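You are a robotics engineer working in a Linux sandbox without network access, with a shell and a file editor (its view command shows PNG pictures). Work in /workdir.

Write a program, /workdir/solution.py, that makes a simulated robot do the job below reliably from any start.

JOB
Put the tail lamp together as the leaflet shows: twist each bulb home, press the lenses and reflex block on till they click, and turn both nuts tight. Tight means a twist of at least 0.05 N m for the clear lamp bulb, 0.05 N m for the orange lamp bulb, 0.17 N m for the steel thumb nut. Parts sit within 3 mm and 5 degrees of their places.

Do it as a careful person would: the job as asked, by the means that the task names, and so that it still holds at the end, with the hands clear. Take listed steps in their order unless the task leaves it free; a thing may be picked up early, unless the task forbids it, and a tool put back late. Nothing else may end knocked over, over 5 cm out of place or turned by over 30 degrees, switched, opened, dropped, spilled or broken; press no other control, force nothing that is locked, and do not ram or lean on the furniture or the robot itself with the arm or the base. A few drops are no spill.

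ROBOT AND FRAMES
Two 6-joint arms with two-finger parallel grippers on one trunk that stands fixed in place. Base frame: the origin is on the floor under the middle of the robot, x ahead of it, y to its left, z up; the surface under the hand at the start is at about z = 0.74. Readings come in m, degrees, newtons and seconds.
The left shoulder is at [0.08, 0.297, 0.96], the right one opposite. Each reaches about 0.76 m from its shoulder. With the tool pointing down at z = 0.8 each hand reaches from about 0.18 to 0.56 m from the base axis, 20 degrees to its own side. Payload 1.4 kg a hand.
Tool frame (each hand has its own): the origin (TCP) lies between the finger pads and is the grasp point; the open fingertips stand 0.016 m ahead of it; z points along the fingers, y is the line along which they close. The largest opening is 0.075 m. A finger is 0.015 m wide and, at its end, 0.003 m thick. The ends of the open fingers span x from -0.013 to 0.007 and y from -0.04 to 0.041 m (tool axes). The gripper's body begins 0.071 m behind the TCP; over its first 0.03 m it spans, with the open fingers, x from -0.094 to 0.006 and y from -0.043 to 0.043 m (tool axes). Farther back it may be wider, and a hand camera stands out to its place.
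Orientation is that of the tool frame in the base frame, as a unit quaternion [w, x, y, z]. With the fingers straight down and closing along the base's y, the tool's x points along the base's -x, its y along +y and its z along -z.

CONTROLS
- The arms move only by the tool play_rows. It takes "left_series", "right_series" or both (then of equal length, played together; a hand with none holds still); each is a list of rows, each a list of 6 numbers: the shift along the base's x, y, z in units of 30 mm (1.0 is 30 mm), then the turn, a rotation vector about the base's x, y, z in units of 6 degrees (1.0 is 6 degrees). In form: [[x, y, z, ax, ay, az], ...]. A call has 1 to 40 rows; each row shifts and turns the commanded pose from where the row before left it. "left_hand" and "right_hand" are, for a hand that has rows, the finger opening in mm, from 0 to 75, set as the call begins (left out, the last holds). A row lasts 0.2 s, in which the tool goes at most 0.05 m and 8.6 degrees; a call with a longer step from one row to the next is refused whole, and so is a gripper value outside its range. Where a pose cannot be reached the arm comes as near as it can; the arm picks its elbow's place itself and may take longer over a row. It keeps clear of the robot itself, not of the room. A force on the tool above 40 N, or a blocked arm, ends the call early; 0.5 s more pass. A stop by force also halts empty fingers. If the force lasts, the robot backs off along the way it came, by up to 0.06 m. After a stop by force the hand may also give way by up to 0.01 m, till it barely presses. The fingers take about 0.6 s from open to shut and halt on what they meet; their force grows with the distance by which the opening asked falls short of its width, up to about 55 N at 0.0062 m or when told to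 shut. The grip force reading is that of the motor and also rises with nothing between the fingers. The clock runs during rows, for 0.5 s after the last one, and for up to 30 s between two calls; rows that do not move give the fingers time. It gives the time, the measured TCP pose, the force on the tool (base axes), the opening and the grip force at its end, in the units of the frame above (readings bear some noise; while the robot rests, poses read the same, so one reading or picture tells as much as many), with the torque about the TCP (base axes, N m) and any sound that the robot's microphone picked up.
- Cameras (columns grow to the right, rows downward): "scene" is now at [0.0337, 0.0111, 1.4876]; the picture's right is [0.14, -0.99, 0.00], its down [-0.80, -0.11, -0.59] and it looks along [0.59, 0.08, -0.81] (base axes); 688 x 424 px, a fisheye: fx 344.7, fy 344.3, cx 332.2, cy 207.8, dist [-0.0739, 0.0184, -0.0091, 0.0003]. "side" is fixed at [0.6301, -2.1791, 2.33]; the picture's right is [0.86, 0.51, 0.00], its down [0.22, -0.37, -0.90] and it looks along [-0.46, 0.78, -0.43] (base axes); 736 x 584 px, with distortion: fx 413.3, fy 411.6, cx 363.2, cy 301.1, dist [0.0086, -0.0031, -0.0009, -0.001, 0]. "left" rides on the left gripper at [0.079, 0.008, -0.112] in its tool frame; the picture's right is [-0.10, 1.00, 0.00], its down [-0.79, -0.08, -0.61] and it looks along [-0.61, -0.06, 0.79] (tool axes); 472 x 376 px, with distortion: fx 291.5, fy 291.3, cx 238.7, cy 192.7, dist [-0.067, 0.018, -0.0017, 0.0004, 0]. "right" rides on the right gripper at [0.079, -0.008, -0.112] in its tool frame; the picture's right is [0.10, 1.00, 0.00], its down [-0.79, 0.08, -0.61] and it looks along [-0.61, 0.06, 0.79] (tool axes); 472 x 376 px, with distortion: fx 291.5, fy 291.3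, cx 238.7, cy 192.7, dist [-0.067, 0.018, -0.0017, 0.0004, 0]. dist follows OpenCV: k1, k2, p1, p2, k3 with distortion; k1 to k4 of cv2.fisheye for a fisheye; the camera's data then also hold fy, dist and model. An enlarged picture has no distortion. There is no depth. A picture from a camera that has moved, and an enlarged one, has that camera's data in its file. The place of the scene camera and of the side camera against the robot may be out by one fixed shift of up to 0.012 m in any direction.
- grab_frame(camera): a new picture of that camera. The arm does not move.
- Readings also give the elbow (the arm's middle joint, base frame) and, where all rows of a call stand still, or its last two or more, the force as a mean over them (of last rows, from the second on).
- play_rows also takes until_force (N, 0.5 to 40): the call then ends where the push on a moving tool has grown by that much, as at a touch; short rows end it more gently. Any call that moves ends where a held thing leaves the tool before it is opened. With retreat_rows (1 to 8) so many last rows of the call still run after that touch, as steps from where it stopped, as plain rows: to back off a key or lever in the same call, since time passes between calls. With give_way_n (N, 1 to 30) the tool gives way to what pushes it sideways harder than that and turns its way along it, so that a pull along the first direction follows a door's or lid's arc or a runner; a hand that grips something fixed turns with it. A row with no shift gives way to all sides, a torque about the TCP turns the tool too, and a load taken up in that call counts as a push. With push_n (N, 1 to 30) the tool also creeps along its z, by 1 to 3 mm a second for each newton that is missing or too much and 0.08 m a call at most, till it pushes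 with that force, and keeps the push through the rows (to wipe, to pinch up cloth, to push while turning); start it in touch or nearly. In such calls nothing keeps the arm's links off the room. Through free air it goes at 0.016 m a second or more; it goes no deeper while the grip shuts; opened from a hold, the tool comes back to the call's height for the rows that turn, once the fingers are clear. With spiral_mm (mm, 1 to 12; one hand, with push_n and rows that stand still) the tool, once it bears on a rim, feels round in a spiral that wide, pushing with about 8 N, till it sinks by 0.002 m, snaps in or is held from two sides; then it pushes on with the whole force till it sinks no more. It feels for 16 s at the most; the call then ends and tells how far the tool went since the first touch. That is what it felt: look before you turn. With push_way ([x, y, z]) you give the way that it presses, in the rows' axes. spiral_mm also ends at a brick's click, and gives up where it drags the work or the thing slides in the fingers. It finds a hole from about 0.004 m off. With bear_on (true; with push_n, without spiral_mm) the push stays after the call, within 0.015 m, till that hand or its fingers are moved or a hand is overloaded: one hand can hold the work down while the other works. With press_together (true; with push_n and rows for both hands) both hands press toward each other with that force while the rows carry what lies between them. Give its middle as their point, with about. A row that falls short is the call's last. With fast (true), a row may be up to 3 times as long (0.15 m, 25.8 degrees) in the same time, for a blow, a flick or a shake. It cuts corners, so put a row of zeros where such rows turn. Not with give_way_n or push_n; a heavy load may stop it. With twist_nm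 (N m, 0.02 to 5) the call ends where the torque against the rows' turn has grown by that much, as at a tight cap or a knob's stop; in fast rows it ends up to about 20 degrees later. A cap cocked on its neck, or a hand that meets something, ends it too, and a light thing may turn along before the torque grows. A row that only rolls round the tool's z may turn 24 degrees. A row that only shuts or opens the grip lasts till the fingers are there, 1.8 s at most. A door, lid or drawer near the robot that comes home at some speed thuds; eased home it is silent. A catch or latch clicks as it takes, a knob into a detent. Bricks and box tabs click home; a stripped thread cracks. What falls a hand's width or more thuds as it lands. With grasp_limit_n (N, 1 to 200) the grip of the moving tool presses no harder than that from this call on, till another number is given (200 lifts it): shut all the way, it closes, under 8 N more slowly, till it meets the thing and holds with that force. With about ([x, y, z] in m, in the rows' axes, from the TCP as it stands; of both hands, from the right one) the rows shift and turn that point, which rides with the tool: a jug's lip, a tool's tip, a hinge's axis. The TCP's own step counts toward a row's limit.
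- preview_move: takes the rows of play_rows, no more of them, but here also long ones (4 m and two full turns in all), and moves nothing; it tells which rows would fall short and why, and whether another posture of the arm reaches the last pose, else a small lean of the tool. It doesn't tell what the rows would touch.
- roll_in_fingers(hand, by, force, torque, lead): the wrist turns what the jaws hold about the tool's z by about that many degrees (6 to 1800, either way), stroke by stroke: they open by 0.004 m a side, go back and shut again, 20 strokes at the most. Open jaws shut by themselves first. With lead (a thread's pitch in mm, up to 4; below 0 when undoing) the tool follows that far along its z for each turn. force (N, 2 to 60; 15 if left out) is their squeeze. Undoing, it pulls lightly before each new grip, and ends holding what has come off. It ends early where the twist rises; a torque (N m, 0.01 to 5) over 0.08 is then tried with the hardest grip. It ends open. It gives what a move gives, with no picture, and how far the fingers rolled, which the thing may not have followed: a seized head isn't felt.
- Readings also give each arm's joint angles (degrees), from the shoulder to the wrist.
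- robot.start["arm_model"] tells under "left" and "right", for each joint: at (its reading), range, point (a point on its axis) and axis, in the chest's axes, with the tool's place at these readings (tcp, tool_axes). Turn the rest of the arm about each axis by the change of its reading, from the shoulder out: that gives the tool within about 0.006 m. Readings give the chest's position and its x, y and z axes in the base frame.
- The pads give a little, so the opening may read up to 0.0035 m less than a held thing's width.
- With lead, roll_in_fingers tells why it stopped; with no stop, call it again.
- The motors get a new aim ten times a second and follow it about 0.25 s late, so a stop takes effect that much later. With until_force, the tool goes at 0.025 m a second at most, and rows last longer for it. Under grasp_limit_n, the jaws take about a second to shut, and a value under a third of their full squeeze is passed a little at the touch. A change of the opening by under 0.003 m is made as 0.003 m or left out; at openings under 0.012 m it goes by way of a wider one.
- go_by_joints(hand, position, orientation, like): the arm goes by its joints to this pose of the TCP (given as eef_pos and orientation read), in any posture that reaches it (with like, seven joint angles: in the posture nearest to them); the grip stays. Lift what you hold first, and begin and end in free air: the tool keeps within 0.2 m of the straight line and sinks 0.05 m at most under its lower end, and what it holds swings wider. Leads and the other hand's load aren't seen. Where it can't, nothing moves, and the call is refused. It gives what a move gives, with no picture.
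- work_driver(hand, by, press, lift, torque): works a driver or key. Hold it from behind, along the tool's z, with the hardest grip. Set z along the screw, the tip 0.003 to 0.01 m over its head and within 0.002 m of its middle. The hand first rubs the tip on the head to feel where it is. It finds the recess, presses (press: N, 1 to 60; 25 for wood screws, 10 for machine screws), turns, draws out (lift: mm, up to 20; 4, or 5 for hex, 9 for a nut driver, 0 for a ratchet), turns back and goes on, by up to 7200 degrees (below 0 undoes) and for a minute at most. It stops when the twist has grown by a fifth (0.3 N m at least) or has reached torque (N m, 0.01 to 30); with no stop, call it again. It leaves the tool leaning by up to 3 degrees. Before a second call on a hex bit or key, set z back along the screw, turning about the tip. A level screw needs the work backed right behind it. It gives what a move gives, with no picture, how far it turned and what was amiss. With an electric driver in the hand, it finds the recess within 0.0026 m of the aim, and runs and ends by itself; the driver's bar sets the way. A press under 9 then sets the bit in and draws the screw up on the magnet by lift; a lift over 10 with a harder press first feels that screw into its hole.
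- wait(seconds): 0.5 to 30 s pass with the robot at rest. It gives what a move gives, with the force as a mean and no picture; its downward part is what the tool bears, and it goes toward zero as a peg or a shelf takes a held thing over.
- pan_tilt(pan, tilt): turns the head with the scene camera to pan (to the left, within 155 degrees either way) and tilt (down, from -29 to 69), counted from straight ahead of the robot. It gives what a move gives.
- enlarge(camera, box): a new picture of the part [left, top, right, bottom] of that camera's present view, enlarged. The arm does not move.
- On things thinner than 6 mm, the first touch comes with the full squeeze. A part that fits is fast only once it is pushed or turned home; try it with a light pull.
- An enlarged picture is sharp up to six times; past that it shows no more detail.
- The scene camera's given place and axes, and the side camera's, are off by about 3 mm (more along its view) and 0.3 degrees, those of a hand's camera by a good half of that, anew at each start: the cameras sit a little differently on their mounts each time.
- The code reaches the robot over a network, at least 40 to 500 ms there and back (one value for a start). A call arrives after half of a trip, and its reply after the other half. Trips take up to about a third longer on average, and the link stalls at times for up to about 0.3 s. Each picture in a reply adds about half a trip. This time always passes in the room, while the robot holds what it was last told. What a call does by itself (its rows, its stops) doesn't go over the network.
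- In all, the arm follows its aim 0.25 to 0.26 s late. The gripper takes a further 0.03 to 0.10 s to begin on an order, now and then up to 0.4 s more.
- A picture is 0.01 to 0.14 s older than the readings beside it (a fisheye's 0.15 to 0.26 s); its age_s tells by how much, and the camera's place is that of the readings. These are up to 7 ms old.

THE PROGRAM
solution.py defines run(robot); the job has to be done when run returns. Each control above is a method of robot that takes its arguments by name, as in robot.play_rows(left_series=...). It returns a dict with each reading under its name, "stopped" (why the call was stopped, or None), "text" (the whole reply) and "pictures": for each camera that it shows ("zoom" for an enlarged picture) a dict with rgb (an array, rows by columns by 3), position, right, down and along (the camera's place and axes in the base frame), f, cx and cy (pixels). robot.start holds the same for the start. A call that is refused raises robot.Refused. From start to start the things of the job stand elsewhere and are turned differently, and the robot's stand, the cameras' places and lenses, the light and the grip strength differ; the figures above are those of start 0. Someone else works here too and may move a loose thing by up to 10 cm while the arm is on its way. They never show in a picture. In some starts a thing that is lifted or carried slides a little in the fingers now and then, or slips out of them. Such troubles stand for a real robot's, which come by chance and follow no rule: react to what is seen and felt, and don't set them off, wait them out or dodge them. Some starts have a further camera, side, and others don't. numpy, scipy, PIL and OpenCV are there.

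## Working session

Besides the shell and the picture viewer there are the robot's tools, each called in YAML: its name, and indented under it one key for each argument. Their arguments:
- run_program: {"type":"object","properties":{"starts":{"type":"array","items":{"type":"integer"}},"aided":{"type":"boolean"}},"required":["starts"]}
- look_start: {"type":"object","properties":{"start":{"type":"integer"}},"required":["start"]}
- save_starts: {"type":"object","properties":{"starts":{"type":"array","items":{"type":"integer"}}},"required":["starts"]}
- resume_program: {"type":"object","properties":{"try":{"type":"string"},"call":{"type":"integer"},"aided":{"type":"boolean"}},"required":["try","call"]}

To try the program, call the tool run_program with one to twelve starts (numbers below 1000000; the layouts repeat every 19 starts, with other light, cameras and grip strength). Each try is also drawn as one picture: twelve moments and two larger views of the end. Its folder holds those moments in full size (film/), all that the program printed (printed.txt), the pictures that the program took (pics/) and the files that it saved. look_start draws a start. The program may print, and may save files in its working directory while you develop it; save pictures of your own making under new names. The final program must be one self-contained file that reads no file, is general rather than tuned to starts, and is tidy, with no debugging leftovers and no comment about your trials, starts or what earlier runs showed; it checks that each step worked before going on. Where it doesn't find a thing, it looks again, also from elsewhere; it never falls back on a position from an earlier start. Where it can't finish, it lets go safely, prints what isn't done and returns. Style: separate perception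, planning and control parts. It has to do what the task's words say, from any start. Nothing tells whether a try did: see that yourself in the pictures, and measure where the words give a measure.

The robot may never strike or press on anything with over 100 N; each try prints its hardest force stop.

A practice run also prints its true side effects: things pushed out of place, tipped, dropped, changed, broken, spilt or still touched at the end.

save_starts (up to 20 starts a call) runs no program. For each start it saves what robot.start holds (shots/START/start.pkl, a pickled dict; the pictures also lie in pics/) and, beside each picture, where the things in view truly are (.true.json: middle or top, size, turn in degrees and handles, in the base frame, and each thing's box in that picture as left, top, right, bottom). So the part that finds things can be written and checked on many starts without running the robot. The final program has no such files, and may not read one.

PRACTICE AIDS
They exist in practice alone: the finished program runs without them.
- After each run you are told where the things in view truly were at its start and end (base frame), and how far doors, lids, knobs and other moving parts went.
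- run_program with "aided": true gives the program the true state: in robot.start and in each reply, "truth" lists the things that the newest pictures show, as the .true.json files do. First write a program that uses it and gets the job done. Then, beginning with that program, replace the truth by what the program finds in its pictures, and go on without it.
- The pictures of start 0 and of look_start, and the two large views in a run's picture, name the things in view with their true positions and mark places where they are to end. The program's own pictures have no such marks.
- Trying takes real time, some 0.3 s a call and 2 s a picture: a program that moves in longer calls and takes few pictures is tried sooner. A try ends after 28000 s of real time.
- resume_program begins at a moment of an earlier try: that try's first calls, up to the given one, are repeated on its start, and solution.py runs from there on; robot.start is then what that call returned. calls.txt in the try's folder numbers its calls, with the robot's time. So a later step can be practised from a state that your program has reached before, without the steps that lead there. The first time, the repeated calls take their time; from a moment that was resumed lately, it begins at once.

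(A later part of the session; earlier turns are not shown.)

run_program:
  starts: [799998,800017,800036,800061,800080,800100,800119,800136,800163,800182,800198,800208]
  aided: true

```text
start 799998: the program ran to its end; ended at 2277 s after 1320 calls; force stops 0; side effects: none; picture: runs/063_start799998/film.png
truly, at the start (base frame, m): lamp back plate middle [0.589, -0.036, 0.758], turned -91.0 degrees; lamp reflector middle [0.498, 0.299, 0.751], turned 47.0 degrees; lamp reflector middle [0.497, 0.165, 0.751], turned -77.0 degrees; lamp reflector middle [0.648, 0.296, 0.751], turned -92.0 degrees; lamp reflector middle [0.43, 0.055, 0.751], turned -60.0 degrees; lamp rim middle [0.705, -0.023, 0.746], turned -88.0 degrees; clear lamp bulb middle [0.428, -0.274, 0.751], turned 161.0 degrees; orange lamp bulb middle [0.732, -0.259, 0.751], turned 72.0 degrees; clear lamp bulb middle [0.395, -0.132, 0.751], turned -164.0 degrees; clear lamp bulb middle [0.401, -0.05, 0.751], turned 157.0 degrees; red lens middle [0.549, -0.42, 0.769], turned -120.0 degrees; orange lens middle [0.546, -0.321, 0.769], turned -172.0 degrees; clear lens middle [0.431, -0.498, 0.769], turned 44.0 degrees; red lens middle [0.685, -0.35, 0.769], turned -59.0 degrees; red reflex block middle [0.487, -0.158, 0.753], turned -147.0 degrees; steel thumb nut middle [0.568, 0.366, 0.748], turned 123.0 degrees
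truly, at the end (base frame, m): lamp back plate middle [0.545, -0.043, 0.758], turned -100.0 degrees; lamp reflector middle [0.554, 0.004, 0.769], turned -117.0 degrees; lamp reflector middle [0.543, -0.059, 0.769], turned -152.0 degrees; lamp reflector middle [0.532, -0.122, 0.769], turned -88.0 degrees; lamp rim middle [0.545, -0.043, 0.758], turned -100.0 degrees; red lens middle [0.531, -0.122, 0.781], turned -10.0 degrees; orange lens middle [0.554, 0.004, 0.781], turned -100.0 degrees; clear lens middle [0.543, -0.059, 0.781], turned 80.0 degrees; red lens middle [0.565, 0.067, 0.781], turned -100.0 degrees; red reflex block middle [0.523, -0.168, 0.765], turned -101.0 degrees; steel thumb nut middle [0.575, 0.122, 0.772], turned -1.0 degrees; steel thumb nut middle [0.516, -0.209, 0.772], turned -70.0 degrees

start 800017: the program ran to its end; ended at 1902 s after 1278 calls; force stops 0; side effects: none; picture: runs/063_start800017/film.png
truly, at the start (base frame, m): lamp back plate middle [0.589, -0.036, 0.758], turned -91.0 degrees; lamp reflector middle [0.498, 0.299, 0.751], turned 47.0 degrees; lamp reflector middle [0.497, 0.165, 0.751], turned -77.0 degrees; lamp reflector middle [0.648, 0.296, 0.751], turned -92.0 degrees; lamp reflector middle [0.43, 0.055, 0.751], turned -60.0 degrees; lamp rim middle [0.705, -0.023, 0.746], turned -88.0 degrees; clear lamp bulb middle [0.428, -0.274, 0.751], turned 161.0 degrees; orange lamp bulb middle [0.732, -0.259, 0.751], turned 72.0 degrees; clear lamp bulb middle [0.395, -0.132, 0.751], turned -164.0 degrees; clear lamp bulb middle [0.401, -0.05, 0.751], turned 157.0 degrees; red lens middle [0.549, -0.42, 0.769], turned -120.0 degrees; orange lens middle [0.546, -0.321, 0.769], turned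 -172.0 degrees; clear lens middle [0.431, -0.498, 0.769], turned 44.0 degrees; red lens middle [0.685, -0.35, 0.769], turned -59.0 degrees; red reflex block middle [0.487, -0.158, 0.753], turned -147.0 degrees; steel thumb nut middle [0.568, 0.366, 0.748], turned 123.0 degrees
truly, at the end (base frame, m): lamp back plate middle [0.543, -0.047, 0.758], turned -98.0 degrees; lamp reflector middle [0.549, 0.0, 0.769], turned -106.0 degrees; lamp reflector middle [0.54, -0.063, 0.769], turned -150.0 degrees; lamp rim middle [0.543, -0.047, 0.758], turned -98.0 degrees; red lens middle [0.532, -0.127, 0.781], turned -8.0 degrees; orange lens middle [0.549, 0.0, 0.781], turned -98.0 degrees; clear lens middle [0.541, -0.063, 0.781], turned 82.0 degrees; red lens middle [0.558, 0.064, 0.781], turned -98.0 degrees; red reflex block middle [0.526, -0.173, 0.765], turned -98.0 degrees; steel thumb nut middle [0.566, 0.119, 0.772], turned 1.0 degrees; steel thumb nut middle [0.52, -0.214, 0.772], turned -72.0 degrees

start 800036: the program ran to its end; ended at 2207 s after 1399 calls; force stops 0; side effects: none; picture: runs/063_start800036/film.png
truly, at the start (base frame, m): lamp back plate middle [0.589, -0.036, 0.758], turned -91.0 degrees; lamp reflector middle [0.498, 0.299, 0.751], turned 47.0 degrees; lamp reflector middle [0.497, 0.165, 0.751], turned -77.0 degrees; lamp reflector middle [0.43, 0.055, 0.751], turned -60.0 degrees; lamp rim middle [0.705, -0.023, 0.746], turned -88.0 degrees; clear lamp bulb middle [0.428, -0.274, 0.751], turned 161.0 degrees; orange lamp bulb middle [0.732, -0.259, 0.751], turned 72.0 degrees; clear lamp bulb middle [0.395, -0.132, 0.751], turned -164.0 degrees; clear lamp bulb middle [0.401, -0.05, 0.751],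 turned 157.0 degrees; red lens middle [0.549, -0.42, 0.769], turned -120.0 degrees; orange lens middle [0.546, -0.321, 0.769], turned -172.0 degrees; clear lens middle [0.431, -0.498, 0.769], turned 44.0 degrees; red lens middle [0.685, -0.35, 0.769], turned -59.0 degrees; red reflex block middle [0.487, -0.158, 0.753], turned -147.0 degrees; steel thumb nut middle [0.568, 0.366, 0.748], turned 123.0 degrees; steel thumb nut middle [0.63, 0.229, 0.748], turned 19.0 degrees
truly, at the end (base frame, m): lamp back plate middle [0.552, -0.049, 0.758], turned -97.0 degrees; lamp reflector middle [0.565, 0.063, 0.769], turned 14.0 degrees; lamp reflector middle [0.557, -0.001, 0.769], turned -113.0 degrees; lamp reflector middle [0.55, -0.065, 0.769], turned -148.0 degrees; lamp reflector middle [0.543, -0.128, 0.769], turned -79.0 degrees; lamp rim middle [0.551, -0.049, 0.758], turned -97.0 degrees; clear lamp bulb middle [0.565, 0.063, 0.782], turned 1.0 degrees; clear lamp bulb middle [0.543, -0.128, 0.782], turned -158.0 degrees; red lens middle [0.543, -0.128, 0.781], turned -97.0 degrees; orange lens middle [0.557, -0.001, 0.781], turned -97.0 degrees; clear lens middle [0.55, -0.065, 0.781], turned 83.0 degrees; red lens middle [0.565, 0.063, 0.781], turned -97.0 degrees; red reflex block middle [0.537, -0.175, 0.765], turned -97.0 degrees; steel thumb nut middle [0.571, 0.118, 0.772], turned -37.0 degrees; steel thumb nut middle [0.533, -0.216, 0.772], turned -84.0 degrees

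start 800061: the program ran to its end; ended at 1949 s after 1318 calls; force stops 0; side effects: none; picture: runs/063_start800061/film.png
truly, at the start (base frame, m): lamp back plate middle [0.597, -0.007, 0.758], turned -87.0 degrees; lamp reflector middle [0.514, 0.426, 0.751], turned -18.0 degrees; lamp reflector middle [0.723, 0.332, 0.751], turned -135.0 degrees; lamp reflector middle [0.626, 0.425, 0.751], turned 154.0 degrees; lamp reflector middle [0.567, 0.311, 0.751], turned 59.0 degrees; lamp rim middle [0.7, 0.0, 0.746], turned -90.0 degrees; clear lamp bulb middle [0.428, 0.066, 0.751], turned -160.0 degrees; orange lamp bulb middle [0.459, -0.046, 0.751], turned -122.0 degrees; clear lamp bulb middle [0.44, 0.187, 0.751], turned -65.0 degrees; clear lamp bulb middle [0.444, 0.354, 0.751], turned -34.0 degrees; red lens middle [0.52, -0.311, 0.769], turned 68.0 degrees; orange lens middle [0.488, -0.217, 0.769], turned 122.0 degrees; clear lens middle [0.462, -0.4, 0.769], turned 107.0 degrees; red lens middle [0.638, -0.252, 0.769], turned 38.0 degrees; red reflex block middle [0.489, -0.108, 0.753], turned -52.0 degrees; steel thumb nut middle [0.492, 0.192, 0.748], turned -74.0 degrees
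truly, at the end (base frame, m): lamp back plate middle [0.552, -0.004, 0.758], turned -97.0 degrees; lamp reflector middle [0.565, 0.107, 0.769], turned -66.0 degrees; lamp reflector middle [0.542, -0.083, 0.769], turned 179.0 degrees; lamp reflector middle [0.55, -0.02, 0.769], turned 97.0 degrees; lamp reflector middle [0.558, 0.043, 0.769], turned 8.0 degrees; lamp rim middle [0.552, -0.004, 0.758], turned -97.0 degrees; clear lamp bulb middle [0.542, -0.083, 0.782], turned 72.0 degrees; orange lamp bulb middle [0.558, 0.044, 0.782], turned -41.0 degrees; clear lamp bulb middle [0.566, 0.107, 0.782], turned 0.0 degrees; clear lamp bulb middle [0.55, -0.02, 0.782], turned 86.0 degrees; red lens middle [0.542, -0.083, 0.781], turned 173.0 degrees; orange lens middle [0.558, 0.044, 0.781], turned 173.0 degrees; clear lens middle [0.55, -0.02, 0.781], turned 83.0 degrees; red lens middle [0.566, 0.107, 0.781], turned -7.0 degrees; red reflex block middle [0.536, -0.13, 0.765], turned 83.0 degrees; steel thumb nut middle [0.531, -0.17, 0.772], turned -141.0 degrees

start 800080: the program ran to its end; ended at 2185 s after 1371 calls; force stops 0; side effects: none; picture: runs/063_start800080/film.png
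truly, at the start (base frame, m): lamp back plate middle [0.597, -0.007, 0.758], turned -87.0 degrees; lamp reflector middle [0.514, 0.426, 0.751], turned -18.0 degrees; lamp reflector middle [0.723, 0.332, 0.751], turned -135.0 degrees; lamp reflector middle [0.567, 0.311, 0.751], turned 59.0 degrees; lamp rim middle [0.7, 0.0, 0.746], turned -90.0 degrees; clear lamp bulb middle [0.428, 0.066, 0.751], turned -160.0 degrees; orange lamp bulb middle [0.459, -0.046, 0.751], turned -122.0 degrees; clear lamp bulb middle [0.44, 0.187, 0.751], turned -65.0 degrees; clear lamp bulb middle [0.444, 0.354, 0.751], turned -34.0 degrees; red lens middle [0.52, -0.311, 0.769], turned 68.0 degrees; orange lens middle [0.488, -0.217, 0.769], turned 122.0 degrees; clear lens middle [0.462, -0.4, 0.769], turned 107.0 degrees; red lens middle [0.638, -0.252, 0.769], turned 38.0 degrees; red reflex block middle [0.489, -0.108, 0.753], turned -52.0 degrees; steel thumb nut middle [0.492, 0.192, 0.748], turned -74.0 degrees
truly, at the end (base frame, m): lamp back plate middle [0.548, -0.018, 0.758], turned -97.0 degrees; lamp reflector middle [0.561, 0.093, 0.769], turned -60.0 degrees; lamp reflector middle [0.539, -0.098, 0.769], turned 159.0 degrees; lamp reflector middle [0.546, -0.034, 0.769], turned 87.0 degrees; lamp reflector middle [0.554, 0.03, 0.769], turned 1.0 degrees; lamp rim middle [0.548, -0.018, 0.758], turned -97.0 degrees; clear lamp bulb middle [0.539, -0.098, 0.782], turned -158.0 degrees; orange lamp bulb middle [0.554, 0.03, 0.782], turned 0.0 degrees; clear lamp bulb middle [0.562, 0.093, 0.782], turned -1.0 degrees; clear lamp bulb middle [0.546, -0.034, 0.782], turned 75.0 degrees; red lens middle [0.539, -0.098, 0.781], turned 173.0 degrees; orange lens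 middle [0.554, 0.03, 0.781], turned 173.0 degrees; clear lens middle [0.546, -0.034, 0.781], turned 83.0 degrees; red lens middle [0.562, 0.093, 0.781], turned -7.0 degrees; red reflex block middle [0.533, -0.144, 0.765], turned 83.0 degrees; steel thumb nut middle [0.568, 0.149, 0.772], turned 165.0 degrees
Mishap: something is in the right hand's way.
Mishap: the nut may have been moved.
Mishap: the nut slipped out of the fingers.

start 800100: the program ran to its end; ended at 1878 s after 1207 calls; force stops 1, the hardest at 55 N; side effects: none; picture: runs/063_start800100/film.png
truly, at the start (base frame, m): lamp back plate middle [0.58, -0.018, 0.758], turned -46.0 degrees; lamp reflector middle [0.351, 0.162, 0.751], turned 50.0 degrees; lamp reflector middle [0.186, 0.153, 0.751], turned 133.0 degrees; lamp reflector middle [0.295, 0.253, 0.751], turned -20.0 degrees; lamp reflector middle [0.351, -0.04, 0.751], turned 31.0 degrees; lamp rim middle [0.618, 0.085, 0.746], turned -46.0 degrees; clear lamp bulb middle [0.561, -0.29, 0.75], turned -75.0 degrees; orange lamp bulb middle [0.291, 0.086, 0.751], turned -146.0 degrees; clear lamp bulb middle [0.413, -0.074, 0.751], turned 127.0 degrees; clear lamp bulb middle [0.305, 0.018, 0.751], turned 163.0 degrees; red lens middle [0.791, -0.149, 0.769], turned 13.0 degrees; orange lens middle [0.63, -0.239, 0.769], turned 152.0 degrees; clear lens middle [0.538, -0.185, 0.769], turned 152.0 degrees; red lens middle [0.743, -0.278, 0.769], turned -120.0 degrees; red reflex block middle [0.72, -0.383, 0.753], turned 46.0 degrees; steel thumb nut middle [0.434, 0.263, 0.748], turned -34.0 degrees
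truly, at the end (base frame, m): lamp back plate middle [0.422, 0.136, 0.758], turned -60.0 degrees; lamp reflector middle [0.397, 0.177, 0.769], turned 49.0 degrees; lamp reflector middle [0.462, 0.067, 0.769], turned -18.0 degrees; lamp reflector middle [0.366, 0.232, 0.769], turned -29.0 degrees; lamp reflector middle [0.43, 0.122, 0.769], turned 50.0 degrees; lamp rim middle [0.618, 0.085, 0.746], turned -46.0 degrees; clear lamp bulb middle [0.366, 0.233, 0.782], turned 9.0 degrees; orange lamp bulb middle [0.398, 0.178, 0.782], turned 157.0 degrees; clear lamp bulb middle [0.43, 0.122, 0.782], turned -131.0 degrees; clear lamp bulb middle [0.462, 0.067, 0.782], turned -131.0 degrees; red lens middle [0.462, 0.067, 0.781], turned 30.0 degrees; orange lens middle [0.398, 0.178, 0.781], turned -150.0 degrees; clear lens middle [0.43, 0.122, 0.781], turned -150.0 degrees; red lens middle [0.366, 0.233, 0.781], turned -60.0 degrees; red reflex block middle [0.4, -0.056, 0.753], turned 45.0 degrees; steel thumb nut middle [0.434, 0.263, 0.748], turned -34.0 degrees
Mishap: the block may have been moved.
Mishap: the block cannot be brought to its place with this grip.
Mishap: the block cannot be brought to its place with this grip.
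Mishap: the block cannot be brought to its place with this grip.
Mishap: the reflex block does not click.
Mishap: stopped in row 7 (left hand): the force on the tool passed its limit at 55 N (the readings are from after the stop); the commanded pose is now the measured one.
Mishap: the reflex block does not click.
Mishap: the block cannot be brought to its place with this grip.
Mishap: the block cannot be brought to its place with this grip.
Mishap: the plate is out of the right hand's reach.

start 800119: the program ran to its end; ended at 3435 s after 1709 calls; force stops 0; side effects: none; picture: runs/063_start800119/film.png
truly, at the start (base frame, m): lamp back plate middle [0.58, -0.018, 0.758], turned -46.0 degrees; lamp reflector middle [0.351, 0.162, 0.751], turned 50.0 degrees; lamp reflector middle [0.186, 0.153, 0.751], turned 133.0 degrees; lamp reflector middle [0.295, 0.253, 0.751], turned -20.0 degrees; lamp reflector middle [0.351, -0.04, 0.751], turned 31.0 degrees; lamp rim middle [0.618, 0.085, 0.746], turned -46.0 degrees; clear lamp bulb middle [0.561, -0.29, 0.75], turned -75.0 degrees; orange lamp bulb middle [0.291, 0.086, 0.751], turned -146.0 degrees; clear lamp bulb middle [0.413, -0.074, 0.751], turned 127.0 degrees; clear lamp bulb middle [0.305, 0.018, 0.751], turned 163.0 degrees; red lens middle [0.791, -0.149, 0.769], turned 13.0 degrees; orange lens middle [0.63, -0.239, 0.769], turned 152.0 degrees; clear lens middle [0.538, -0.185, 0.769], turned 152.0 degrees; red lens middle [0.743, -0.278, 0.769], turned -120.0 degrees; red reflex block middle [0.72, -0.383, 0.753], turned 46.0 degrees; steel thumb nut middle [0.434, 0.263, 0.748], turned -34.0 degrees
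truly, at the end (base frame, m): lamp back plate middle [0.417, 0.142, 0.758], turned -62.0 degrees; lamp reflector middle [0.366, 0.241, 0.769], turned 46.0 degrees; lamp reflector middle [0.395, 0.185, 0.769], turned -42.0 degrees; lamp reflector middle [0.425, 0.128, 0.769], turned 47.0 degrees; lamp rim middle [0.417, 0.142, 0.758], turned -63.0 degrees; orange lamp bulb middle [0.395, 0.185, 0.782], turned 144.0 degrees; clear lamp bulb middle [0.454, 0.071, 0.782], turned -143.0 degrees; clear lamp bulb middle [0.424, 0.128, 0.782], turned 157.0 degrees; red lens middle [0.454, 0.071, 0.781], turned 117.0 degrees; orange lens middle [0.395, 0.185, 0.781], turned -153.0 degrees; clear lens middle [0.424, 0.128, 0.781], turned -153.0 degrees; red lens middle [0.365, 0.242, 0.781], turned -63.0 degrees; red reflex block middle [0.476, 0.03, 0.765], turned -62.0 degrees; steel thumb nut middle [0.339, 0.291, 0.772], turned -1.0 degrees; steel thumb nut middle [0.495, -0.006, 0.772], turned -58.0 degrees
Mishap: the lens is out of the right hand's reach.
Mishap: something is in the right hand's way.
Mishap: the block cannot be brought to its place with this grip.
Mishap: the block cannot be brought to its place with this grip.

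start 800136: the program ran to its end; ended at 2269 s after 1217 calls; force stops 0; side effects: none; picture: runs/063_start800136/film.png
truly, at the start (base frame, m): lamp back plate middle [0.592, -0.05, 0.758], turned -91.0 degrees; lamp reflector middle [0.569, 0.211, 0.751], turned -16.0 degrees; lamp reflector middle [0.427, -0.092, 0.751], turned -161.0 degrees; lamp reflector middle [0.451, 0.338, 0.751], turned 26.0 degrees; lamp reflector middle [0.408, 0.032, 0.751], turned -172.0 degrees; lamp rim middle [0.727, -0.067, 0.746], turned -87.0 degrees; clear lamp bulb middle [0.445, -0.316, 0.751], turned 177.0 degrees; orange lamp bulb middle [0.498, 0.22, 0.751], turned 129.0 degrees; clear lamp bulb middle [0.676, 0.17, 0.751], turned -22.0 degrees; clear lamp bulb middle [0.498, 0.13, 0.751], turned 150.0 degrees; red lens middle [0.577, -0.498, 0.769], turned -38.0 degrees; orange lens middle [0.468, -0.43, 0.769], turned 16.0 degrees; clear lens middle [0.565, -0.316, 0.769], turned -92.0 degrees; red lens middle [0.447, -0.204, 0.769], turned -69.0 degrees; red reflex block middle [0.641, -0.314, 0.753], turned -9.0 degrees; steel thumb nut middle [0.434, 0.116, 0.748], turned 98.0 degrees
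truly, at the end (base frame, m): lamp back plate middle [0.549, -0.06, 0.758], turned -102.0 degrees; lamp reflector middle [0.572, 0.049, 0.769], turned -18.0 degrees; lamp reflector middle [0.546, -0.076, 0.769], turned 176.0 degrees; lamp rim middle [0.549, -0.06, 0.758], turned -102.0 degrees; clear lamp bulb middle [0.546, -0.076, 0.782], turned 77.0 degrees; red lens middle [0.572, 0.049, 0.781], turned 78.0 degrees; orange lens middle [0.559, -0.013, 0.781], turned 78.0 degrees; clear lens middle [0.546, -0.076, 0.781], turned -12.0 degrees; red lens middle [0.533, -0.139, 0.781], turned -12.0 degrees; red reflex block middle [0.524, -0.185, 0.765], turned 78.0 degrees; steel thumb nut middle [0.583, 0.104, 0.772], turned -156.0 degrees; steel thumb nut middle [0.515, -0.225, 0.772], turned 23.0 degrees

start 800163: the program ran to its end; ended at 2115 s after 1397 calls; force stops 0; side effects: none; picture: runs/063_start800163/film.png
truly, at the start (base frame, m): lamp back plate middle [0.591, -0.016, 0.758], turned -93.0 degrees; lamp reflector middle [0.478, 0.126, 0.751], turned 71.0 degrees; lamp reflector middle [0.42, 0.264, 0.751], turned -104.0 degrees; lamp reflector middle [0.504, 0.382, 0.751], turned -44.0 degrees; lamp reflector middle [0.541, 0.229, 0.751], turned 17.0 degrees; lamp rim middle [0.729, -0.002, 0.746], turned -80.0 degrees; clear lamp bulb middle [0.451, 0.039, 0.751], turned 133.0 degrees; orange lamp bulb middle [0.399, 0.143, 0.751], turned 155.0 degrees; clear lamp bulb middle [0.48, -0.056, 0.768], turned -80.0 degrees; clear lamp bulb middle [0.413, -0.232, 0.751], turned 172.0 degrees; red lens middle [0.563, -0.44, 0.769], turned 148.0 degrees; orange lens middle [0.49, -0.129, 0.769], turned -104.0 degrees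; clear lens middle [0.743, -0.308, 0.769], turned 95.0 degrees; red lens middle [0.511, -0.254, 0.769], turned -8.0 degrees; red reflex block middle [0.457, -0.422, 0.753], turned -39.0 degrees; steel thumb nut middle [0.628, 0.283, 0.748], turned -149.0 degrees
truly, at the end (base frame, m): lamp back plate middle [0.549, -0.017, 0.758], turned -101.0 degrees; lamp reflector middle [0.534, -0.096, 0.769], turned 31.0 degrees; lamp reflector middle [0.57, 0.093, 0.769], turned -123.0 degrees; lamp reflector middle [0.558, 0.03, 0.769], turned -114.0 degrees; lamp reflector middle [0.546, -0.033, 0.769], turned -45.0 degrees; lamp rim middle [0.55, -0.017, 0.758], turned -101.0 degrees; clear lamp bulb middle [0.57, 0.093, 0.782], turned -31.0 degrees; orange lamp bulb middle [0.558, 0.03, 0.782], turned 57.0 degrees; clear lamp bulb middle [0.534, -0.096, 0.782], turned -162.0 degrees; red lens middle [0.57, 0.093, 0.781], turned -101.0 degrees; orange lens middle [0.558, 0.03, 0.781], turned -101.0 degrees; clear lens middle [0.546, -0.033, 0.781], turned 169.0 degrees; red lens middle [0.534, -0.096, 0.781], turned 79.0 degrees; red reflex block middle [0.526, -0.142, 0.765], turned 79.0 degrees; steel thumb nut middle [0.518, -0.182, 0.772], turned 125.0 degrees

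start 800182: the program ran to its end; ended at 1971 s after 1313 calls; force stops 0; side effects: none; picture: runs/063_start800182/film.png
truly, at the start (base frame, m): lamp back plate middle [0.591, -0.016, 0.758], turned -93.0 degrees; lamp reflector middle [0.478, 0.126, 0.751], turned 71.0 degrees; lamp reflector middle [0.42, 0.264, 0.751], turned -104.0 degrees; lamp reflector middle [0.504, 0.382, 0.751], turned -44.0 degrees; lamp reflector middle [0.541, 0.229, 0.751], turned 17.0 degrees; lamp rim middle [0.729, -0.002, 0.746], turned -80.0 degrees; clear lamp bulb middle [0.451, 0.039, 0.751], turned 133.0 degrees; orange lamp bulb middle [0.399, 0.143, 0.751], turned 155.0 degrees; clear lamp bulb middle [0.48, -0.056, 0.768], turned -80.0 degrees; clear lamp bulb middle [0.413, -0.232, 0.751], turned 172.0 degrees; red lens middle [0.563, -0.44, 0.769], turned 148.0 degrees; orange lens middle [0.49, -0.129, 0.769], turned -104.0 degrees; clear lens middle [0.743, -0.308, 0.769], turned 95.0 degrees; red lens middle [0.511, -0.254, 0.769], turned -8.0 degrees; red reflex block middle [0.457, -0.422, 0.753], turned -39.0 degrees; steel thumb nut middle [0.628, 0.283, 0.748], turned -149.0 degrees
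truly, at the end (base frame, m): lamp back plate middle [0.549, 0.0, 0.758], turned -97.0 degrees; lamp reflector middle [0.54, -0.08, 0.769], turned 64.0 degrees; lamp reflector middle [0.562, 0.111, 0.769], turned -122.0 degrees; lamp reflector middle [0.554, 0.048, 0.769], turned -96.0 degrees; lamp reflector middle [0.547, -0.016, 0.769], turned -29.0 degrees; lamp rim middle [0.549, 0.0, 0.758], turned -97.0 degrees; clear lamp bulb middle [0.547, -0.016, 0.782], turned 79.0 degrees; orange lamp bulb middle [0.555, 0.048, 0.782], turned 60.0 degrees; clear lamp bulb middle [0.54, -0.079, 0.782], turned -158.0 degrees; red lens middle [0.562, 0.111, 0.781], turned -97.0 degrees; orange lens middle [0.555, 0.048, 0.781], turned -97.0 degrees; clear lens middle [0.547, -0.016, 0.781], turned 173.0 degrees; red lens middle [0.54, -0.079, 0.781], turned 83.0 degrees; red reflex block middle [0.535, -0.126, 0.765], turned 83.0 degrees; steel thumb nut middle [0.53, -0.167, 0.772], turned 119.0 degrees

start 800198: the program ran to its end; ended at 1985 s after 1119 calls; force stops 0; side effects: none; picture: runs/063_start800198/film.png
truly, at the start (base frame, m): lamp back plate middle [0.475, -0.249, 0.758], turned -95.0 degrees; lamp reflector middle [0.332, -0.087, 0.751], turned 95.0 degrees; lamp reflector middle [0.502, 0.115, 0.751], turned 164.0 degrees; lamp reflector middle [0.657, 0.173, 0.751], turned 51.0 degrees; lamp reflector middle [0.545, 0.221, 0.751], turned -128.0 degrees; lamp rim middle [0.602, -0.264, 0.746], turned -86.0 degrees; clear lamp bulb middle [0.328, 0.051, 0.751], turned -164.0 degrees; orange lamp bulb middle [0.325, -0.247, 0.751], turned 114.0 degrees; clear lamp bulb middle [0.691, 0.058, 0.751], turned 117.0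 degrees; clear lamp bulb middle [0.435, 0.01, 0.751], turned 119.0 degrees; red lens middle [0.565, -0.545, 0.769], turned 139.0 degrees; orange lens middle [0.342, -0.344, 0.769], turned 177.0 degrees; red lens middle [0.352, -0.506, 0.769], turned 40.0 degrees; red reflex block middle [0.456, -0.556, 0.753], turned -123.0 degrees; steel thumb nut middle [0.378, 0.117, 0.748], turned -75.0 degrees; steel thumb nut middle [0.571, 0.01, 0.748], turned -150.0 degrees
truly, at the end (base frame, m): lamp back plate middle [0.473, -0.248, 0.758], turned -95.0 degrees; lamp reflector middle [0.477, -0.201, 0.769], turned 127.0 degrees; lamp reflector middle [0.471, -0.265, 0.769], turned -15.0 degrees; lamp rim middle [0.473, -0.248, 0.758], turned -95.0 degrees; red lens middle [0.466, -0.328, 0.781], turned -95.0 degrees; orange lens middle [0.477, -0.2, 0.781], turned -95.0 degrees; clear lens middle [0.472, -0.264, 0.781], turned -5.0 degrees; red lens middle [0.483, -0.137, 0.781], turned 175.0 degrees; red reflex block middle [0.462, -0.375, 0.765], turned -95.0 degrees; steel thumb nut middle [0.459, -0.416, 0.772], turned -159.0 degrees; steel thumb nut middle [0.487, -0.081, 0.772], turned 151.0 degrees

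start 800208: the program ran to its end; ended at 1969 s after 1236 calls; force stops 0; side effects: none; picture: runs/063_start800208/film.png
truly, at the start (base frame, m): lamp back plate middle [0.536, 0.027, 0.758], turned -93.0 degrees; lamp reflector middle [0.389, 0.268, 0.751], turned 94.0 degrees; lamp reflector middle [0.539, 0.358, 0.751], turned -110.0 degrees; lamp reflector middle [0.407, 0.446, 0.751], turned 51.0 degrees; lamp reflector middle [0.631, 0.369, 0.751], turned -127.0 degrees; lamp rim middle [0.656, 0.047, 0.746], turned -93.0 degrees; clear lamp bulb middle [0.443, -0.043, 0.751], turned 88.0 degrees; orange lamp bulb middle [0.48, 0.077, 0.751], turned -12.0 degrees; clear lamp bulb middle [0.358, -0.163, 0.751], turned -137.0 degrees; clear lamp bulb middle [0.584, 0.27, 0.751], turned -86.0 degrees; red lens middle [0.522, -0.318, 0.769], turned 42.0 degrees; orange lens middle [0.447, -0.216, 0.769], turned 152.0 degrees; clear lens middle [0.417, -0.305, 0.769], turned -9.0 degrees; red lens middle [0.667, -0.356, 0.769], turned 104.0 degrees; red reflex block middle [0.556, -0.214, 0.753], turned 139.0 degrees; steel thumb nut middle [0.473, 0.459, 0.748], turned 40.0 degrees
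truly, at the end (base frame, m): lamp back plate middle [0.536, 0.036, 0.758], turned -100.0 degrees; lamp reflector middle [0.544, 0.083, 0.769], turned 65.0 degrees; lamp reflector middle [0.533, 0.019, 0.769], turned -170.0 degrees; lamp reflector middle [0.555, 0.146, 0.769], turned 1.0 degrees; lamp reflector middle [0.522, -0.044, 0.769], turned 163.0 degrees; lamp rim middle [0.536, 0.035, 0.758], turned -100.0 degrees; orange lamp bulb middle [0.544, 0.083, 0.782], turned 108.0 degrees; red lens middle [0.522, -0.043, 0.781], turned 80.0 degrees; orange lens middle [0.544, 0.083, 0.781], turned 80.0 degrees; clear lens middle [0.533, 0.02, 0.781], turned -10.0 degrees; red lens middle [0.555, 0.146, 0.781], turned -10.0 degrees; red reflex block middle [0.514, -0.089, 0.765], turned -100.0 degrees; steel thumb nut middle [0.507, -0.13, 0.772], turned -43.0 degrees
```

```bash
cd /workdir && ls runs | tail -20 && ls runs/063_start800100 && tail -30 runs/063_start800100/log.txt | cut -c1-200 && cat dev/lg && wc -l src/*.py
```

```text
059_start700018
059_start700024
060_start700018
060_start700020
060_start700027
060_start700037
061_start700020
062_start700020
063_start799998
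063_start800017
063_start800036
063_start800061
063_start800080
063_start800100
063_start800119
063_start800136
063_start800163
063_start800182
063_start800198
063_start800208
cal.txt
calls.txt
film
film.png
log.txt
pics
printed.txt
solution.py
st
1145  1766   PUT_DOWN left
1155  1785   take_stock calls 2 missing [] head [  30.7   -3.  1475.7] real 2091 cpu 226
1157  1785   take_stock calls 2 missing [] head [  30.7   -3.  1475.7] real 2093 cpu 226
1157  1785   PICK right red block [362.1  51.1 753. ] lean -20 > -20 reflex block cost 13.6 q [ 39.8  46.2  99.2  28.   19.4 113.3]
1160  1796    locate r block x1 sup 0.86/0.82 n75 [ 0.6 -4.9 -1.3] [ 0.2  0.1 -0.2] slide [-0.6  0.5  0.   0.1]  
1162  1798    locate r block x1 sup 0.89/0.91 n84 [-0.2  0.1  0.2] [ 0.1 -0.  -0. ] slide [-0. -0.  0.  0.]  
1162  1798    close_in -> [ 0.3  0.1 26.6] [-0.1  0.5 -0.1]
1164  1800    locate r block x1 sup 0.90/0.87 n99 [ 0.1  0.1 -0.2] [-0.1 -0.2  0.1] slide [ 0.  0.  0. -0.]  
1164  1800    close_in -> [-0.1  0.3  1.2] [-0.   0.4 -0. ]
1167  1803    inspect block x1 sup 0.96 [-1.3 -0.1  1.2] [0.  0.6 0. ] op 57.2 T[ 34.4 -98.4  37. ] tilt 0 est[ 34.6 -99.1  35.9] 
1167  1803   INSERT right reflex block
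1167  1803   MISHAP the block cannot be brought to its place with this grip
1169  1805   PUT_DOWN right
1180  1828   take_stock calls 2 missing [] head [  30.7   -3.  1475.7] real 2129 cpu 228
1182  1828   take_stock calls 2 missing [] head [  30.7   -3.  1475.7] real 2131 cpu 228
1182  1828   PICK right red block [322.1  23.1 753. ] lean -5 > -5 reflex block cost 11.5 q [ 60.6  50.3  84.5  48.7  -2.9 -58.6]
1185  1840    locate r block x1 sup 0.96/0.97 n76 [ 1.1 -2.6 -0.8] [ 0.3  0.1 -0.2] slide [ 0.1  0.   0.  -0.1]  
1187  1842    locate r block x1 sup 0.97/0.98 n89 [0.  0.2 0.2] [ 0.   0.2 -0. ] slide [ 0.   0.1  0.  -0. ]  
1187  1842    close_in -> [ 0.7  0.6 26.6] [-0.4  0.5 -0. ]
1189  1844    locate r block x1 sup 0.99/0.98 n101 [0.4 0.8 0.2] [-0.   0.1  0.1] slide [ 0.1 -0.   0.  -0. ]  
1191  1845    locate r block x1 sup 0.98/0.98 n102 [ 0.  -0.   0.1] [ 0. -0.  0.] slide [-0.1  0.   0.  -0. ]  
1191  1845    close_in -> [ 0.2 -0.1  0.4] [-0.4  0.4  0.1]
1194  1848    inspect block x1 sup 0.93 [-0.3 -0.  -0.2] [ 0.1  1.  -0.1] op 57.2 T[  37.4 -145.2   35. ] tilt 0 est[  36.1 -144.9   35.9] 
1194  1848   INSERT right reflex block
1196  1855    locate r plate x5 sup 0.98/0.95 n190 [-13.   19.4  -3.2] [0.2 0.2 1.7] slide [ 0.5  0.5  0.  -0.7]  
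1197  1855    inspect block x1 sup 0.97 [-0.2  0.2  0.6] [-0.2 -0.   0.2] op 57.2 T[106.6 -15.4  86. ] tilt 1 est[107.3 -15.3  84.3] 
1197  1855    close_in -> [-14.6  20.3  71.3] [-0.5  0.7  2.1]
1197  1855   MISHAP the plate is out of the right hand's reach
1199  1858  PUT_DOWN right
1207  1878  END undone ['reflex block', 'lamp rim', 'left nut', 'right nut'] real 2176 cpu 230
#!/bin/bash
# usage: lg run:start from to [grep]
awk -v a=$2 -v b=$3 '$1>=a && $1<=b' /workdir/runs/${1/:/_start}/log.txt | grep -E "${4:-.}" | sed -E 's/^ *([0-9]+) +[0-9]+/\1/; s/ +/ /g; s/\[ /[/g; s/ \]/]/g' | cut -c1-${W:-170}
   163 src/a_geometry.py
   210 src/b_shapes.py
   161 src/c_parts.py
   216 src/d_vision.py
   254 src/e_survey.py
   219 src/f_bench.py
   415 src/g_plan.py
   248 src/h_arm.py
   266 src/i_eyes.py
   294 src/j_skills.py
   190 src/k_job.py
  2636 total
```

```bash
cd /workdir && cat src/k_job.py
```

```text
# =============================================================================
# The job
# =============================================================================

PATIENCE = 30       # attempts in a row that make no further part fast, before giving up
# For parts that are twisted: the opening between strokes, the stroke wanted, and the most that they may need.
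TWISTS = {"bulb": (34 * MM, 110 * DEG, 300 * DEG), "nut": (30 * MM, 200 * DEG, 4000 * DEG)}

CLICK_FORCES, NUDGE_FORCES = (15, 22, 28, 34), (10,)
NUDGE_SPOTS = {"reflector": (24, 0), "rim": (165, 20)}      # for parts that only lie in their seats


class Fitter:
    """Works through the leaflet's steps."""

    def __init__(self, robot):
        self.link, self.bench = Link(robot), Bench()
        self.overseer = Overseer(self.link, self.bench)
        self.hands = [Hand(self.link, self.bench, side) for side in SIDES]
        self.arms = [hand.arm for hand in self.hands]
        self.uncalibrated, self.troubled = list(self.hands), []
        self.planner = Planner(self.bench, self.arms)
        self.fetches = 0        # moves begun since one last came off

    def undone(self):
        return [seat for seat in self.bench.seats if not seat.fast]

    def work(self):
        fewest, idle = len(self.undone()), 0
        while self.undone() and idle < PATIENCE:
            self.attempt(self.advance)
            if self.link.has_heard("pop"):      # a catch has let go, and it could be any of them
                for seat in self.bench.seats:
                    seat.fast &= not seat.clicked and seat.kind != "nut"
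            idle = 0 if len(self.undone()) < fewest else idle + 1
            fewest = min(fewest, len(self.undone()))

    def leave(self):
        """Lets go of everything and takes the hands clear."""
        for hand in self.troubled:
            self.attempt(hand.withdraw)
        for hand in self.hands:
            self.attempt(hand.park)

    def attempt(self, action):
        try:
            action()
        except Mishap as mishap:
            print(f"Mishap: {mishap}.")
            self.troubled = [hand for hand in self.hands if not hand.parked]

    def advance(self):
        """Does the next thing that there is to do."""
        step = next(step for step in self.bench.steps if self.undone()[0] in step)
        filled = [seat for seat in step if seat.thing and not seat.fast]
        if self.troubled:
            self.recover()
        elif not self.bench.plate:
            self.park()
            self.overseer.look_anew()
            if not self.bench.plate:
                raise Mishap("the back plate is not to be seen")
        elif self.uncalibrated:
            self.hand_of(self.uncalibrated[-1].arm).calibrate()
            self.uncalibrated.pop()
        elif filled and filled[0].failures > 1:
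            self.reseat(filled[0])
        elif filled:
            self.fasten(filled[0])
        else:
            self.fetch([seat for seat in step if not seat.thing])

    def recover(self):
        """Takes a hand away from where something went amiss, and sees how things stand."""
        self.troubled.pop().withdraw()
        if self.bench.plate and not self.troubled:
            self.take_stock()

    def take_stock(self):
        self.park()
        self.overseer.take_stock()

    def park(self):
        for hand in self.hands:
            hand.park()

    def hand_of(self, arm):
        """The hand of an arm, with the other one out of its way."""
        hand, other = sorted(self.hands, key=lambda hand: hand.arm is not arm)
        other.park()
        return hand

    def fetch(self, seats):
        """Makes one move towards filling one of these seats."""
        self.fetches += 1
        if self.fetches % 4 == 0:
            self.seek(seats[0].kind)
        self.take_stock()
        move = self.planner.prepare() or self.planner.next_move(seats)
        if move is None:
            self.overseer.look_anew()
            raise Mishap(f"no part for the {seats[0].name} is in sight and in reach")
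        if isinstance(move, Drag):
            self.hand_of(move.arm).drag(move)
        else:
            self.make_hop(move)
        self.fetches = 0

    def seek(self, kind):
        """Looks for the loose parts of a kind afresh, with the hands' cameras."""
        for part in self.bench.parts:
            if part.kind == kind:
                self.bench.forget(part)
        for arm in self.arms:
            self.hand_of(arm).scout(kind)

    def make_hop(self, hop):
        hand = self.hand_of(hop.arm)
        self.planner.shunned.append(hop.thing.frame @ hop.take)
        hand.pick(hop)
        self.planner.shunned[-1] = hop.place @ hop.leave
        if hop.seat is None:
            hand.put_down([hop.place])
        else:
            hand.insert(hop.seat)
        if hop.seat in self.bench.seats:
            hop.seat.thing = hop.thing
            hand.check_seated(hop.seat, hop.seat.levels.rest)
            hop.seat.fast = hop.seat.kind in NUDGE_SPOTS
        self.planner.shunned.pop()

    def reseat(self, seat):
        """Takes a part that will not go home and seats it anew; if it cannot be taken, it is sought elsewhere."""
        seat.failures += 1
        if hop := seat.failures < 5 and self.planner.route(seat.thing, seats=[seat]):
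            self.make_hop(hop)
        else:
            self.bench.forget(seat.thing)

    def fasten(self, seat):
        if seat.kind in TWISTS:
            self.twist_home(seat)
        elif seat.kind in NUDGE_SPOTS:
            self.nudge_home(seat)
        else:
            self.press_home(seat)
        seat.fast, seat.failures = True, 0

    def twist_home(self, seat):
        opening, wanted, most = TWISTS[seat.kind]
        stroke = plan_stroke(self.bench, self.arms, seat, opening, wanted)
        if stroke is None:
            raise Mishap(f"there is no room to turn the {seat.name}")
        hand = self.hand_of(stroke.arm)
        if not hand.twist(seat, stroke, most):
            seat.failures += 1
            raise Mishap(f"the {seat.name} does not get tight")
        hand.check_seated(seat, seat.levels.home)

    def press(self, seat, spot, forces):
        """Presses on a spot of a seated part's top; gives the hand that did it."""
        thing = seat.thing
        point = carry(thing.frame, np.r_[np.multiply(spot, MM), thing.shape.corners[:, 2].max()])
        plan = plan_press(self.bench, self.arms, thing, point)
        if plan is None:
            raise Mishap(f"there is no room to press the {seat.name}")
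        hand = self.hand_of(plan[0])
        seat.clicked |= hand.press(plan[1], forces)
        return hand

    def press_home(self, seat):
        self.press(seat, (0, 0), CLICK_FORCES)
        if not seat.clicked:
            seat.failures += 1
            raise Mishap(f"the {seat.name} does not click")
        seat.thing.frame = self.bench.place_of(seat, seat.levels.home)

    def nudge_home(self, seat):
        for side in (-1, 1):
            hand = self.press(seat, np.multiply(NUDGE_SPOTS[seat.kind], side), NUDGE_FORCES)
        seat.failures += 1
        hand.check_seated(seat, seat.levels.home)


def run(robot):
    fitter = Fitter(robot)
    fitter.work()
    fitter.leave()
    undone = ", ".join(seat.name for seat in fitter.undone())
    print(f"Not done: {undone}." if undone else "The tail lamp is put together.")
```

```bash
cd /workdir && W=150 dev/lg 063:800100 0 1300 'PICK|MISHAP|INSERT|PRESS|DRAG|PUT_DOWN|press|STOP|stop|check_seated' | tail -75; cat runs/063_start800100/printed.txt
```

```text
882 MISHAP the block cannot be brought to its place with this grip
884 PUT_DOWN right
907 PICK right red block [563.6 -178.3 753.] lean 35 > 35 reflex block cost 12.3 q [14.4 44.6 100.2 1.6 1. -0.9]
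918 INSERT right reflex block
918 MISHAP the block cannot be brought to its place with this grip
920 PUT_DOWN right
932 PICK right red block [561.3 -179.2 753.] lean 15 > 15 [280. 60.] cost 14.1 q [14.5 58.4 67.9 40.2 0.5 -0.8]
941 PUT_DOWN right
952 PICK left red block [282.9 57.6 753.] lean 15 > 15 reflex block cost 10.7 q [-48.6 24.1 127.8 17. -10.1 40.5]
966 INSERT left reflex block
988 PRESS left
996 press [-0. -0. -15.] [-6.5 1.1 -4.9] [-0.6, -0.5, 15.1]
997 press [-0. -0. -22.] [-2.4 0. -2.9] [-0.1, 0.1, 21.7]
998 press [-0. -0. -28.] [-2.4 -0.6 -5.1] [0.0, -0.7, 26.3]
999 press [-0. -0. -34.] [-2. -0.1 -3.9] [-1.1, -0.2, 33.6]
1001 MISHAP the reflex block does not click
1006 PRESS left
1014 press [-0. -0. -15.] [-7.6 2.6 -5.9] [-1.7, 0.9, 16.6]
1015 press [-0. -0. -22.] [-1.8 1.2 -2.6] [0.0, -0.6, 21.0]
1016 press [-0. -0. -28.] [-2.8 0.3 -4.6] [0.3, -1.5, 26.6]
1017 !! stopped in row 7 (left hand): the force on the tool passed its limit a pop []
1017 press [-0. -0. -34.] [11.7 -1.4 6.] [-4.7, 2.6, 1.7]
1017 MISHAP stopped in row 7 (left hand): the force on the tool passed its limit at 55 N (the readings are from after the stop); the commanded pose is
1022 PRESS left
1030 press [-0. -0. -15.] [-1.7 0.6 -2.2] [0.3, -1.0, 13.5]
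1031 press [-0. -0. -22.] [-0.3 0.3 -1.3] [0.7, -0.9, 22.6]
1032 press [-0. -0. -28.] [-3.6 -0.2 -4.2] [0.1, -1.2, 26.6]
1033 press [-0. -0. -34.] [-1. 0.1 -2.1] [-0.1, -0.8, 33.4]
1035 PRESS left
1041 press [-0. -0. -15.] [-1. 0.2 -2.3] [0.5, 0.1, 14.4]
1042 press [-0. -0. -22.] [-0.5 0.6 -1.8] [-0.3, 0.4, 22.4]
1043 press [-0. -0. -28.] [-2.6 -0.2 -2.7] [-0.2, 1.1, 27.1]
1044 press [-0. -0. -34.] [-1.7 0.4 -4.3] [1.1, -1.0, 32.6]
1046 PRESS left
1054 press [-0. -0. -15.] [-1.2 1.1 -1.6] [-0.2, 0.2, 14.6]
1055 press [-0. -0. -22.] [-0.6 0.6 -1.1] [0.4, -0.3, 21.9]
1056 press [-0. -0. -28.] [-3.1 0.4 -2.8] [0.9, 0.3, 26.0]
1057 press [-0. -0. -34.] [-1.5 -0.2 -2.6] [0.7, 0.1, 32.4]
1059 PRESS left
1065 press [-0. -0. -15.] [-1.9 0. -4.5] [-1.0, 0.3, 13.1]
1067 PRESS left
1075 press [-0. -0. -15.] [-4.4 1.6 -5.9] [1.9, -1.3, 14.5]
1076 press [-0. -0. -22.] [-1.5 0.6 -3.8] [1.5, -1.7, 20.7]
1077 press [-0. -0. -28.] [-2. -0.3 -5.5] [1.6, -3.5, 26.2]
1078 press [-0. -0. -34.] [-2.4 0.5 -9.1] [1.1, -3.2, 31.6]
1080 MISHAP the reflex block does not click
1085 PRESS left
1093 press [-0. -0. -15.] [-1.4 -0.2 -2.1] [0.0, -0.7, 16.1]
1094 press [-0. -0. -22.] [-0.6 0.3 -1.2] [1.0, -0.7, 22.0]
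1095 press [-0. -0. -28.] [-3.1 -0.3 -3.7] [0.9, -0.2, 27.3]
1096 press [-0. -0. -34.] [-1.1 0.2 -2.3] [1.4, -1.4, 33.1]
1098 PRESS left
1106 press [-0. -0. -15.] [-1.1 0.4 -2.4] [2.1, -1.3, 12.7]
1107 press [-0. -0. -22.] [-0.4 0.2 -1.5] [-0.5, 0.0, 21.4]
1108 press [-0. -0. -28.] [-2.8 -0. -2.9] [0.4, -0.6, 27.6]
1109 press [-0. -0. -34.] [-1.6 -0.2 -4.2] [0.7, -0.3, 32.9]
1111 PRESS left
1119 press [-0. -0. -15.] [-1.2 0.3 -1.6] [0.5, -0.1, 15.4]
1120 press [-0. -0. -22.] [-0.7 0.7 -1.2] [1.1, 0.2, 22.2]
1121 press [-0. -0. -28.] [-2.9 0.4 -2.6] [0.9, -0.6, 26.8]
1122 press [-0. -0. -34.] [-1.2 0.2 -2.6] [1.7, -0.9, 31.8]
1124 PRESS left
1132 press [-0. -0. -15.] [-0.8 -0.2 -4.] [1.1, -0.4, 14.3]
1134 PICK left red block [491.7 17.9 766.1] lean 10 > 10 reflex block cost 12.8 q [-34.3 62.1 55.7 53.6 -4.5 25.8]
1143 INSERT left reflex block
1143 MISHAP the block cannot be brought to its place with this grip
1145 PUT_DOWN left
1157 PICK right red block [362.1 51.1 753.] lean -20 > -20 reflex block cost 13.6 q [39.8 46.2 99.2 28. 19.4 113.3]
1167 INSERT right reflex block
1167 MISHAP the block cannot be brought to its place with this grip
1169 PUT_DOWN right
1182 PICK right red block [322.1 23.1 753.] lean -5 > -5 reflex block cost 11.5 q [60.6 50.3 84.5 48.7 -2.9 -58.6]
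1194 INSERT right reflex block
1197 MISHAP the plate is out of the right hand's reach
1199 PUT_DOWN right
Mishap: the block may have been moved.
Mishap: the block cannot be brought to its place with this grip.
Mishap: the block cannot be brought to its place with this grip.
Mishap: the block cannot be brought to its place with this grip.
Mishap: the reflex block does not click.
Mishap: stopped in row 7 (left hand): the force on the tool passed its limit at 55 N (the readings are from after the stop); the commanded pose is now the measured one.
Mishap: the reflex block does not click.
Mishap: the block cannot be brought to its place with this grip.
Mishap: the block cannot be brought to its place with this grip.
Mishap: the plate is out of the right hand's reach.
```

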